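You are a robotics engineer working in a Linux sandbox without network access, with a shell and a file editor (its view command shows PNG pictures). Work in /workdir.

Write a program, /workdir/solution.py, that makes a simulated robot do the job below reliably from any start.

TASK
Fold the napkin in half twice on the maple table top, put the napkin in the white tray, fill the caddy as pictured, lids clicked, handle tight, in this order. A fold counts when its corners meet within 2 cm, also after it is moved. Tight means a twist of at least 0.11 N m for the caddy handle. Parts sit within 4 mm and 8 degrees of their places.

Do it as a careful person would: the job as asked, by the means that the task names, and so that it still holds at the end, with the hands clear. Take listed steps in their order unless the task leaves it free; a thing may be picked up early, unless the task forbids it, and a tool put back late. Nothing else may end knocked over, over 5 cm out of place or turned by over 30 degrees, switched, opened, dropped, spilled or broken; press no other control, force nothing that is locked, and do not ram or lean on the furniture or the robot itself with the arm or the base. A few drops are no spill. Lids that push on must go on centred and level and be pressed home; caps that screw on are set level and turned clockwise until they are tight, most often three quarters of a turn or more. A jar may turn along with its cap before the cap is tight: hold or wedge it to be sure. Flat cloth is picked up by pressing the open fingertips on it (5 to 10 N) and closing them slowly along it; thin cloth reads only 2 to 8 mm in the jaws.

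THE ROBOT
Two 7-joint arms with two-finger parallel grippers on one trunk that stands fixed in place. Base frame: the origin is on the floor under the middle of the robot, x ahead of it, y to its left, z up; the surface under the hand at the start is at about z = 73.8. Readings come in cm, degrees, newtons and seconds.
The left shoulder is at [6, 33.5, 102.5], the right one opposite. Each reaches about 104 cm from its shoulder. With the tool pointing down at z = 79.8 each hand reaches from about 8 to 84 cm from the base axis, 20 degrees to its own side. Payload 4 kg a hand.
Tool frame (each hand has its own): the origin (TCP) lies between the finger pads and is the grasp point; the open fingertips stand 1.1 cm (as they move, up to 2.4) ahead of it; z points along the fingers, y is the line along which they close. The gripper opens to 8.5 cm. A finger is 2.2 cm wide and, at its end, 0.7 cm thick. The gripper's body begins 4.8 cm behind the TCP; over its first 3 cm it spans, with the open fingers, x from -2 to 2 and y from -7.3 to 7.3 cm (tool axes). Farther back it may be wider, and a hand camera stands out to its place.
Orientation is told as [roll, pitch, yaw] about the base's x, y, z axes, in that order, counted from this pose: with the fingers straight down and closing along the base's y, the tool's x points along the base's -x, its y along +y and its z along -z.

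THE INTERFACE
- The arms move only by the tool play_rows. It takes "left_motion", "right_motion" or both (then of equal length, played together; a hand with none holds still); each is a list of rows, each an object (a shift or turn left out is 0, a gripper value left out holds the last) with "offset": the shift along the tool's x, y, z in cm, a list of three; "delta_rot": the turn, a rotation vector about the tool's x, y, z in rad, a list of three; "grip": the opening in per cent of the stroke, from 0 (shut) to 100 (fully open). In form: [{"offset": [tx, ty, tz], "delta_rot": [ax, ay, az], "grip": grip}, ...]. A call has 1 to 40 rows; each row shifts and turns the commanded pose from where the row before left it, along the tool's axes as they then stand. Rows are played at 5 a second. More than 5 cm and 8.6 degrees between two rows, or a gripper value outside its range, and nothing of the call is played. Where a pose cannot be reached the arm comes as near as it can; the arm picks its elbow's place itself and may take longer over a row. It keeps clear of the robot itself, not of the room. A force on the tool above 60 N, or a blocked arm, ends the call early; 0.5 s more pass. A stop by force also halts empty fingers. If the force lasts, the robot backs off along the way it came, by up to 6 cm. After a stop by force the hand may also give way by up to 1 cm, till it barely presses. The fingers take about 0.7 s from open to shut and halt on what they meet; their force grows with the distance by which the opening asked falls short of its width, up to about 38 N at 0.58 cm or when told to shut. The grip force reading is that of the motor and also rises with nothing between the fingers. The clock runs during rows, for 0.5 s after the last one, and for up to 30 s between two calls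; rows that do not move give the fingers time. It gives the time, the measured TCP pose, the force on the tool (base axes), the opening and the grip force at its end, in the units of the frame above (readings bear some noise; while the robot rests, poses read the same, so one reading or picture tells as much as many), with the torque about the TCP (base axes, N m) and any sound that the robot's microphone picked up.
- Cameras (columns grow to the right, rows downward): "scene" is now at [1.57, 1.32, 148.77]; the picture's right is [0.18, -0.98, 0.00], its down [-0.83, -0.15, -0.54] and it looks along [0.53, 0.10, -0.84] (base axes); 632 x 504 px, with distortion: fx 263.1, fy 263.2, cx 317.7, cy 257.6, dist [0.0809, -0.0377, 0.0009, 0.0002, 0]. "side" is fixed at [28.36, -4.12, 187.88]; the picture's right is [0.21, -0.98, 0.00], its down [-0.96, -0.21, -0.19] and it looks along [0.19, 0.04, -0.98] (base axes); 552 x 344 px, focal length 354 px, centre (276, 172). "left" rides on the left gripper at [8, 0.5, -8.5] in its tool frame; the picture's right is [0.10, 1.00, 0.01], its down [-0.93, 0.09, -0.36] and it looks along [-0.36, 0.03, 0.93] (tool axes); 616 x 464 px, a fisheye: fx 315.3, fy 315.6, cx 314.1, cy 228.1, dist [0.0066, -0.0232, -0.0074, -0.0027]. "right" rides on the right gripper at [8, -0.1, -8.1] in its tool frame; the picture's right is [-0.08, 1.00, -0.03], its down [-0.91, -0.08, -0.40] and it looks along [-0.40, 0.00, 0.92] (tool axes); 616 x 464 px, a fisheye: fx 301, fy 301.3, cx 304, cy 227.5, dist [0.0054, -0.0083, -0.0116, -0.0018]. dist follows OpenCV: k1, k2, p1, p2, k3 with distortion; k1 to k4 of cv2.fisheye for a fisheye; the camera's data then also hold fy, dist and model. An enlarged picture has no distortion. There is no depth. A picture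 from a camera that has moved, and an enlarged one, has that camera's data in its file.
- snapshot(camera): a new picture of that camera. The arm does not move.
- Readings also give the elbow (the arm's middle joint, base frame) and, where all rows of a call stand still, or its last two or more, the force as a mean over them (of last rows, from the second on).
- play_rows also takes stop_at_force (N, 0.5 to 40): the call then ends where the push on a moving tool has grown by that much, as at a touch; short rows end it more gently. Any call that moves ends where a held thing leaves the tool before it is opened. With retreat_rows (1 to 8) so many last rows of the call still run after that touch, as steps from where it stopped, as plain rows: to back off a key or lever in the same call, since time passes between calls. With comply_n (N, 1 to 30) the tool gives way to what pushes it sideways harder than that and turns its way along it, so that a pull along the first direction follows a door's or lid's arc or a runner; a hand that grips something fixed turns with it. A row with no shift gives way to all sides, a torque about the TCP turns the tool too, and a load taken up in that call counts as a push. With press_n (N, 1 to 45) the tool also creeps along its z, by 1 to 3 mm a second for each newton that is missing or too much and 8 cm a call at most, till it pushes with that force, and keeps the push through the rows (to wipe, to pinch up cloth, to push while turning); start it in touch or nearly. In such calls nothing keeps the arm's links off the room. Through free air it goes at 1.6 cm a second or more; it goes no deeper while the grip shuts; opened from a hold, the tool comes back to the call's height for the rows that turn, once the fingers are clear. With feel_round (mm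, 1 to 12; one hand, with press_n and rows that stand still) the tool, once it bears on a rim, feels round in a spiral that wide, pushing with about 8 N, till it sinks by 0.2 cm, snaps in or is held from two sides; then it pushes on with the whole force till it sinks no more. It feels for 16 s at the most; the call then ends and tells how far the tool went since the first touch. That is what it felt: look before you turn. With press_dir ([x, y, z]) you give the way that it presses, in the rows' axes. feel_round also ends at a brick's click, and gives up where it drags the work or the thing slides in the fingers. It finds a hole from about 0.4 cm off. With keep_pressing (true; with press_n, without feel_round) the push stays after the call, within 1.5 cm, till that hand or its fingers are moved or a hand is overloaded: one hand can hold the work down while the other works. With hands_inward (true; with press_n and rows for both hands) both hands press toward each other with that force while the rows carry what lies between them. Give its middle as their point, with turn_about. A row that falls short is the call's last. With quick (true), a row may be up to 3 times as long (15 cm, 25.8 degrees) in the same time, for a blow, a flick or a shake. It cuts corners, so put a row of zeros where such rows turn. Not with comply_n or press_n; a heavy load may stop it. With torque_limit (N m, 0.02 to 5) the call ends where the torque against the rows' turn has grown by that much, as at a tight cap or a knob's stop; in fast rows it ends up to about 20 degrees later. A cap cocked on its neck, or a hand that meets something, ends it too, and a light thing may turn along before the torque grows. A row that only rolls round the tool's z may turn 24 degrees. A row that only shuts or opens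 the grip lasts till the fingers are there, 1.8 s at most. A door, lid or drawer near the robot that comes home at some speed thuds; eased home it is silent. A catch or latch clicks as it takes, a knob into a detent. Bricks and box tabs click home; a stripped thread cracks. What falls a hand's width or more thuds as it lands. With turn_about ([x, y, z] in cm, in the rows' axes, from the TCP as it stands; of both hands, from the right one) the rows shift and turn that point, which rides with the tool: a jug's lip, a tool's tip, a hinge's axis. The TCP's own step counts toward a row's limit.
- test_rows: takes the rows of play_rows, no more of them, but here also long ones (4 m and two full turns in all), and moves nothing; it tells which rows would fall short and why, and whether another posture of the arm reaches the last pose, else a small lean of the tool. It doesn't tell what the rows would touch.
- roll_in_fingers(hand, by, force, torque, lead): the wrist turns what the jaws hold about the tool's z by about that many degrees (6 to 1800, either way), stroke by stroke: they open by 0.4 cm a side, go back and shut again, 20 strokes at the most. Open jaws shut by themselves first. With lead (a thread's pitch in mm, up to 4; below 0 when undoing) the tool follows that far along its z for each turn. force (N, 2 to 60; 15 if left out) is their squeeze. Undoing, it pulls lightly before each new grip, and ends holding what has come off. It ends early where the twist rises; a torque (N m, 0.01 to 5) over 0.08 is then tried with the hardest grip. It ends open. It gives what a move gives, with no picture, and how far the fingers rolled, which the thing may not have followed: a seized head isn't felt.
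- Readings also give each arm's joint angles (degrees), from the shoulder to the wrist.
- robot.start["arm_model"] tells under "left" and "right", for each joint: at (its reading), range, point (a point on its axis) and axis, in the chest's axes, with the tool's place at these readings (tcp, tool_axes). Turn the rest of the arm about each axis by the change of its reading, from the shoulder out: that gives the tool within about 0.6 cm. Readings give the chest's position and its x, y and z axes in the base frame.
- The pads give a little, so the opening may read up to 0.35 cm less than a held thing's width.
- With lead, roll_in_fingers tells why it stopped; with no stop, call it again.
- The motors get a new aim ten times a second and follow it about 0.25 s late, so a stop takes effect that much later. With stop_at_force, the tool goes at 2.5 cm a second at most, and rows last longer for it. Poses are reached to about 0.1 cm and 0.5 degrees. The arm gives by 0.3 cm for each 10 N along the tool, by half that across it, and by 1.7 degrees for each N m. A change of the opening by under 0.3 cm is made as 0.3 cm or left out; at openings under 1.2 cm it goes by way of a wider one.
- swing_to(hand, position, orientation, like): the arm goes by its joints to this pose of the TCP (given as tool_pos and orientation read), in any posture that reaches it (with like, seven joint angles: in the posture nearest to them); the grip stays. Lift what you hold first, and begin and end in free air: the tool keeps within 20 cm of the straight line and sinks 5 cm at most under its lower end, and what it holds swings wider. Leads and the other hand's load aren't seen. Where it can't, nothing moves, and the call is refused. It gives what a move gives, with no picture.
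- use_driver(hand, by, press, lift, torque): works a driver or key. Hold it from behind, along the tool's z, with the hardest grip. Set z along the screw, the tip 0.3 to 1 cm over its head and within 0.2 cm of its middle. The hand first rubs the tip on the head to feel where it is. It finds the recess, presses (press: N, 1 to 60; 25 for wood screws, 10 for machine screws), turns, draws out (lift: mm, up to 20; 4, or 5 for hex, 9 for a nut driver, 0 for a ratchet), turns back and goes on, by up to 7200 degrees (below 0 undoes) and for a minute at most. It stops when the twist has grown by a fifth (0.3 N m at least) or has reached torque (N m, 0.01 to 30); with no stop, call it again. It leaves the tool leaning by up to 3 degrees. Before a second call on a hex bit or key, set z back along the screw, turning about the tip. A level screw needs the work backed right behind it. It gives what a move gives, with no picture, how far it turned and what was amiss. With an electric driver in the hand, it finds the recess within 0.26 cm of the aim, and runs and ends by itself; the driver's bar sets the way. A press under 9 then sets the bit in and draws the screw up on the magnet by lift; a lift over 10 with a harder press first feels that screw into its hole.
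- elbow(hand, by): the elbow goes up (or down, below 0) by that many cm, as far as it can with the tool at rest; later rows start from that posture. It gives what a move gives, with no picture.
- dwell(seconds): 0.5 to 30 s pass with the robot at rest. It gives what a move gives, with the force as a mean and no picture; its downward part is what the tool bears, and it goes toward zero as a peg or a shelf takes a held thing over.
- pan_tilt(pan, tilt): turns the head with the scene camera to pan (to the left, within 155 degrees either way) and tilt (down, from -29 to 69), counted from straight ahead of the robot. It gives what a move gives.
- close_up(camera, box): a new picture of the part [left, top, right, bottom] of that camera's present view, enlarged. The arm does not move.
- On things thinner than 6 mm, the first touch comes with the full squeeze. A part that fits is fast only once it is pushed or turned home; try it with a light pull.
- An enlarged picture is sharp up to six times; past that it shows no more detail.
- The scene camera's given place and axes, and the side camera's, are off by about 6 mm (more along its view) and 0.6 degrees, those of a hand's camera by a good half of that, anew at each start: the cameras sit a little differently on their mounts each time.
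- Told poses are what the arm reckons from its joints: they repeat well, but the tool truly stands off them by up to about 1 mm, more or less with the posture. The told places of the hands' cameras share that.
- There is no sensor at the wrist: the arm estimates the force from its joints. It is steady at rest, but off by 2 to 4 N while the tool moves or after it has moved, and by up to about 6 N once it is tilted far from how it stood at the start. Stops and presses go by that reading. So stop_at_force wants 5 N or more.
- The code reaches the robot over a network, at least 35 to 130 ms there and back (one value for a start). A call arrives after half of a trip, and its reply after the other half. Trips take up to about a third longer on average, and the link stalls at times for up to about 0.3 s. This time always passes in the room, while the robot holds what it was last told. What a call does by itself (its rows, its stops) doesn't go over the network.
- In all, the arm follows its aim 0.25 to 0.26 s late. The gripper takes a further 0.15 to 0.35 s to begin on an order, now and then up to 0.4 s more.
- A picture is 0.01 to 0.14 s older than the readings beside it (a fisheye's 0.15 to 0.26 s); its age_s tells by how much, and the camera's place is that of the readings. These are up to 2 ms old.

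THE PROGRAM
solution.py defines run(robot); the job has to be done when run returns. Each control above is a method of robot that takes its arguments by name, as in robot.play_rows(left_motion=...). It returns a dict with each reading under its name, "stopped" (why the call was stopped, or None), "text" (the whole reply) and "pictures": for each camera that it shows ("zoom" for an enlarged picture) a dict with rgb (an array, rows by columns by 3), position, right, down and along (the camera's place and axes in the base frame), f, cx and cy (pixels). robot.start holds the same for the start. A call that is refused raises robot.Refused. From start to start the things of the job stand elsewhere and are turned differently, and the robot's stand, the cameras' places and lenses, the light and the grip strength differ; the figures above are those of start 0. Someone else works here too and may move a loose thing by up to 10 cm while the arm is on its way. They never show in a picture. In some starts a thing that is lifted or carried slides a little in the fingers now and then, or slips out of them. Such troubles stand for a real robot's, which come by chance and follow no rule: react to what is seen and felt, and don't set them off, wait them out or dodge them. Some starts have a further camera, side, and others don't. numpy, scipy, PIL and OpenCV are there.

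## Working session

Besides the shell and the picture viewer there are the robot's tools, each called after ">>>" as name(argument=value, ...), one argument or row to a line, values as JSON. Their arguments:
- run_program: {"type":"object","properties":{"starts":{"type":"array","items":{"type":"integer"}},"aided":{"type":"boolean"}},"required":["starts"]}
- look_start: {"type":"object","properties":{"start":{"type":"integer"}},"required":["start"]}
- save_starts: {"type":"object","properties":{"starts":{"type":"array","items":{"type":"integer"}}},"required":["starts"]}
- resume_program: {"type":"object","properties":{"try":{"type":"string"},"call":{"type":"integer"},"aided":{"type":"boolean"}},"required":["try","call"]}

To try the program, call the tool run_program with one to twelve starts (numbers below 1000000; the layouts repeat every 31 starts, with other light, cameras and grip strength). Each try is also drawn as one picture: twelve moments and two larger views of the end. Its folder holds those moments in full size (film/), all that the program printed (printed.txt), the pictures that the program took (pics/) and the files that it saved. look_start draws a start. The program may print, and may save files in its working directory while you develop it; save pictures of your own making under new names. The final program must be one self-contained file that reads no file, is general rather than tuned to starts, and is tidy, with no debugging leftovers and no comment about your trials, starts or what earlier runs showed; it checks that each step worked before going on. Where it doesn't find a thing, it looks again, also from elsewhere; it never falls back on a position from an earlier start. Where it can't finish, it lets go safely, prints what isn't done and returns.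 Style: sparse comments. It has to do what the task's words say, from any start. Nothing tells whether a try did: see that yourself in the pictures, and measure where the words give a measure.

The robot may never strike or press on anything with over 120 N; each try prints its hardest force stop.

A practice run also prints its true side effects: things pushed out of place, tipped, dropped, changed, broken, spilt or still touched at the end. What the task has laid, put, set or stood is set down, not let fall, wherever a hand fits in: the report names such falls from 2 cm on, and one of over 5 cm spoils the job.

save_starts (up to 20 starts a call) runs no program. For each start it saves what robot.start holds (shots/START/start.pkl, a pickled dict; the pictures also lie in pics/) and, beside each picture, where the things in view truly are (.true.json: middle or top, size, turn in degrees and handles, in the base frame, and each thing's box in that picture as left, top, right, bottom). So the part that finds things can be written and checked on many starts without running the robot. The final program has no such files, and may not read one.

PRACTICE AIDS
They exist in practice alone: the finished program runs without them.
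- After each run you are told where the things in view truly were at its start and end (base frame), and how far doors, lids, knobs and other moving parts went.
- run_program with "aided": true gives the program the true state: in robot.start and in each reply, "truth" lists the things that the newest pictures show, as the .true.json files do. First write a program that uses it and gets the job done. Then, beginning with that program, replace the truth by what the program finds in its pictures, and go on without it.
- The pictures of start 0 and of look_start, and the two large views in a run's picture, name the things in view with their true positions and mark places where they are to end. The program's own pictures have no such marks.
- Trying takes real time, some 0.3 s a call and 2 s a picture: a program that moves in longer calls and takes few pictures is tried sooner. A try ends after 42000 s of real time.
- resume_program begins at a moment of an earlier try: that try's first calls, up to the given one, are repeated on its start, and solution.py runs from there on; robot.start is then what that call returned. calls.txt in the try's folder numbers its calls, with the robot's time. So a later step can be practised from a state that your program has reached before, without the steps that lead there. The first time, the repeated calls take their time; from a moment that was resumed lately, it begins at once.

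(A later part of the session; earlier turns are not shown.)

View /workdir/pics/m.png

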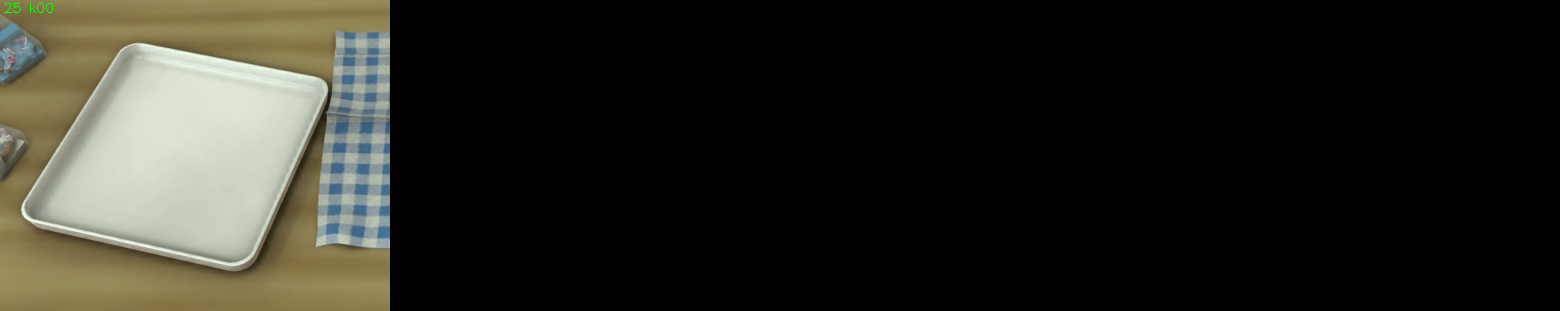

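```bash
cd /workdir && ls && wc -l src/*.py dev/*.py
```

```text
__pycache__
dev
pics
runs
shots
solution.py
src
src_v4
src_v5
start0
   180 src/a_geom.py
   188 src/b_robot.py
   163 src/c_sight.py
   227 src/d_find.py
   326 src/e_site.py
   202 src/f_parts.py
   242 src/g_caddy.py
   138 src/h_cloth.py
   692 src/i_napkin.py
    34 dev/base0.py
    12 dev/c1.py
    24 dev/c2.py
    37 dev/c3.py
    19 dev/c4.py
    26 dev/c5.py
    11 dev/calls.py
    85 dev/cloth0.py
    27 dev/d1.py
   113 dev/devlib.py
    27 dev/e1.py
    26 dev/e10.py
    15 dev/e11.py
    16 dev/e12.py
    18 dev/e13.py
    22 dev/e14.py
    19 dev/e2.py
    12 dev/e3.py
    19 dev/e4.py
    17 dev/e5.py
    17 dev/e6.py
    22 dev/e7.py
    18 dev/e8.py
    24 dev/e9.py
     7 dev/ed.py
    16 dev/fk.py
     4 dev/last.py
     7 dev/lay.py
    11 dev/lib8.py
    17 dev/mont.py
    14 dev/n1.py
    14 dev/n2.py
    21 dev/n3.py
    12 dev/n4.py
    12 dev/n5.py
    22 dev/off.py
    19 dev/p1.py
    13 dev/p2.py
    11 dev/p3.py
    19 dev/p4.py
    12 dev/pv.py
    12 dev/q1.py
    15 dev/q2.py
    13 dev/q3.py
     6 dev/q4.py
    10 dev/q5.py
    42 dev/space.py
    22 dev/states.py
     8 dev/t1.py
     9 dev/t2.py
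     6 dev/t3.py
     7 dev/t4.py
     6 dev/t5.py
    13 dev/t6.py
    23 dev/t7.py
    22 dev/t8.py
     7 dev/t9.py
     8 dev/tail.py
     6 dev/truth.py
  3484 total
```

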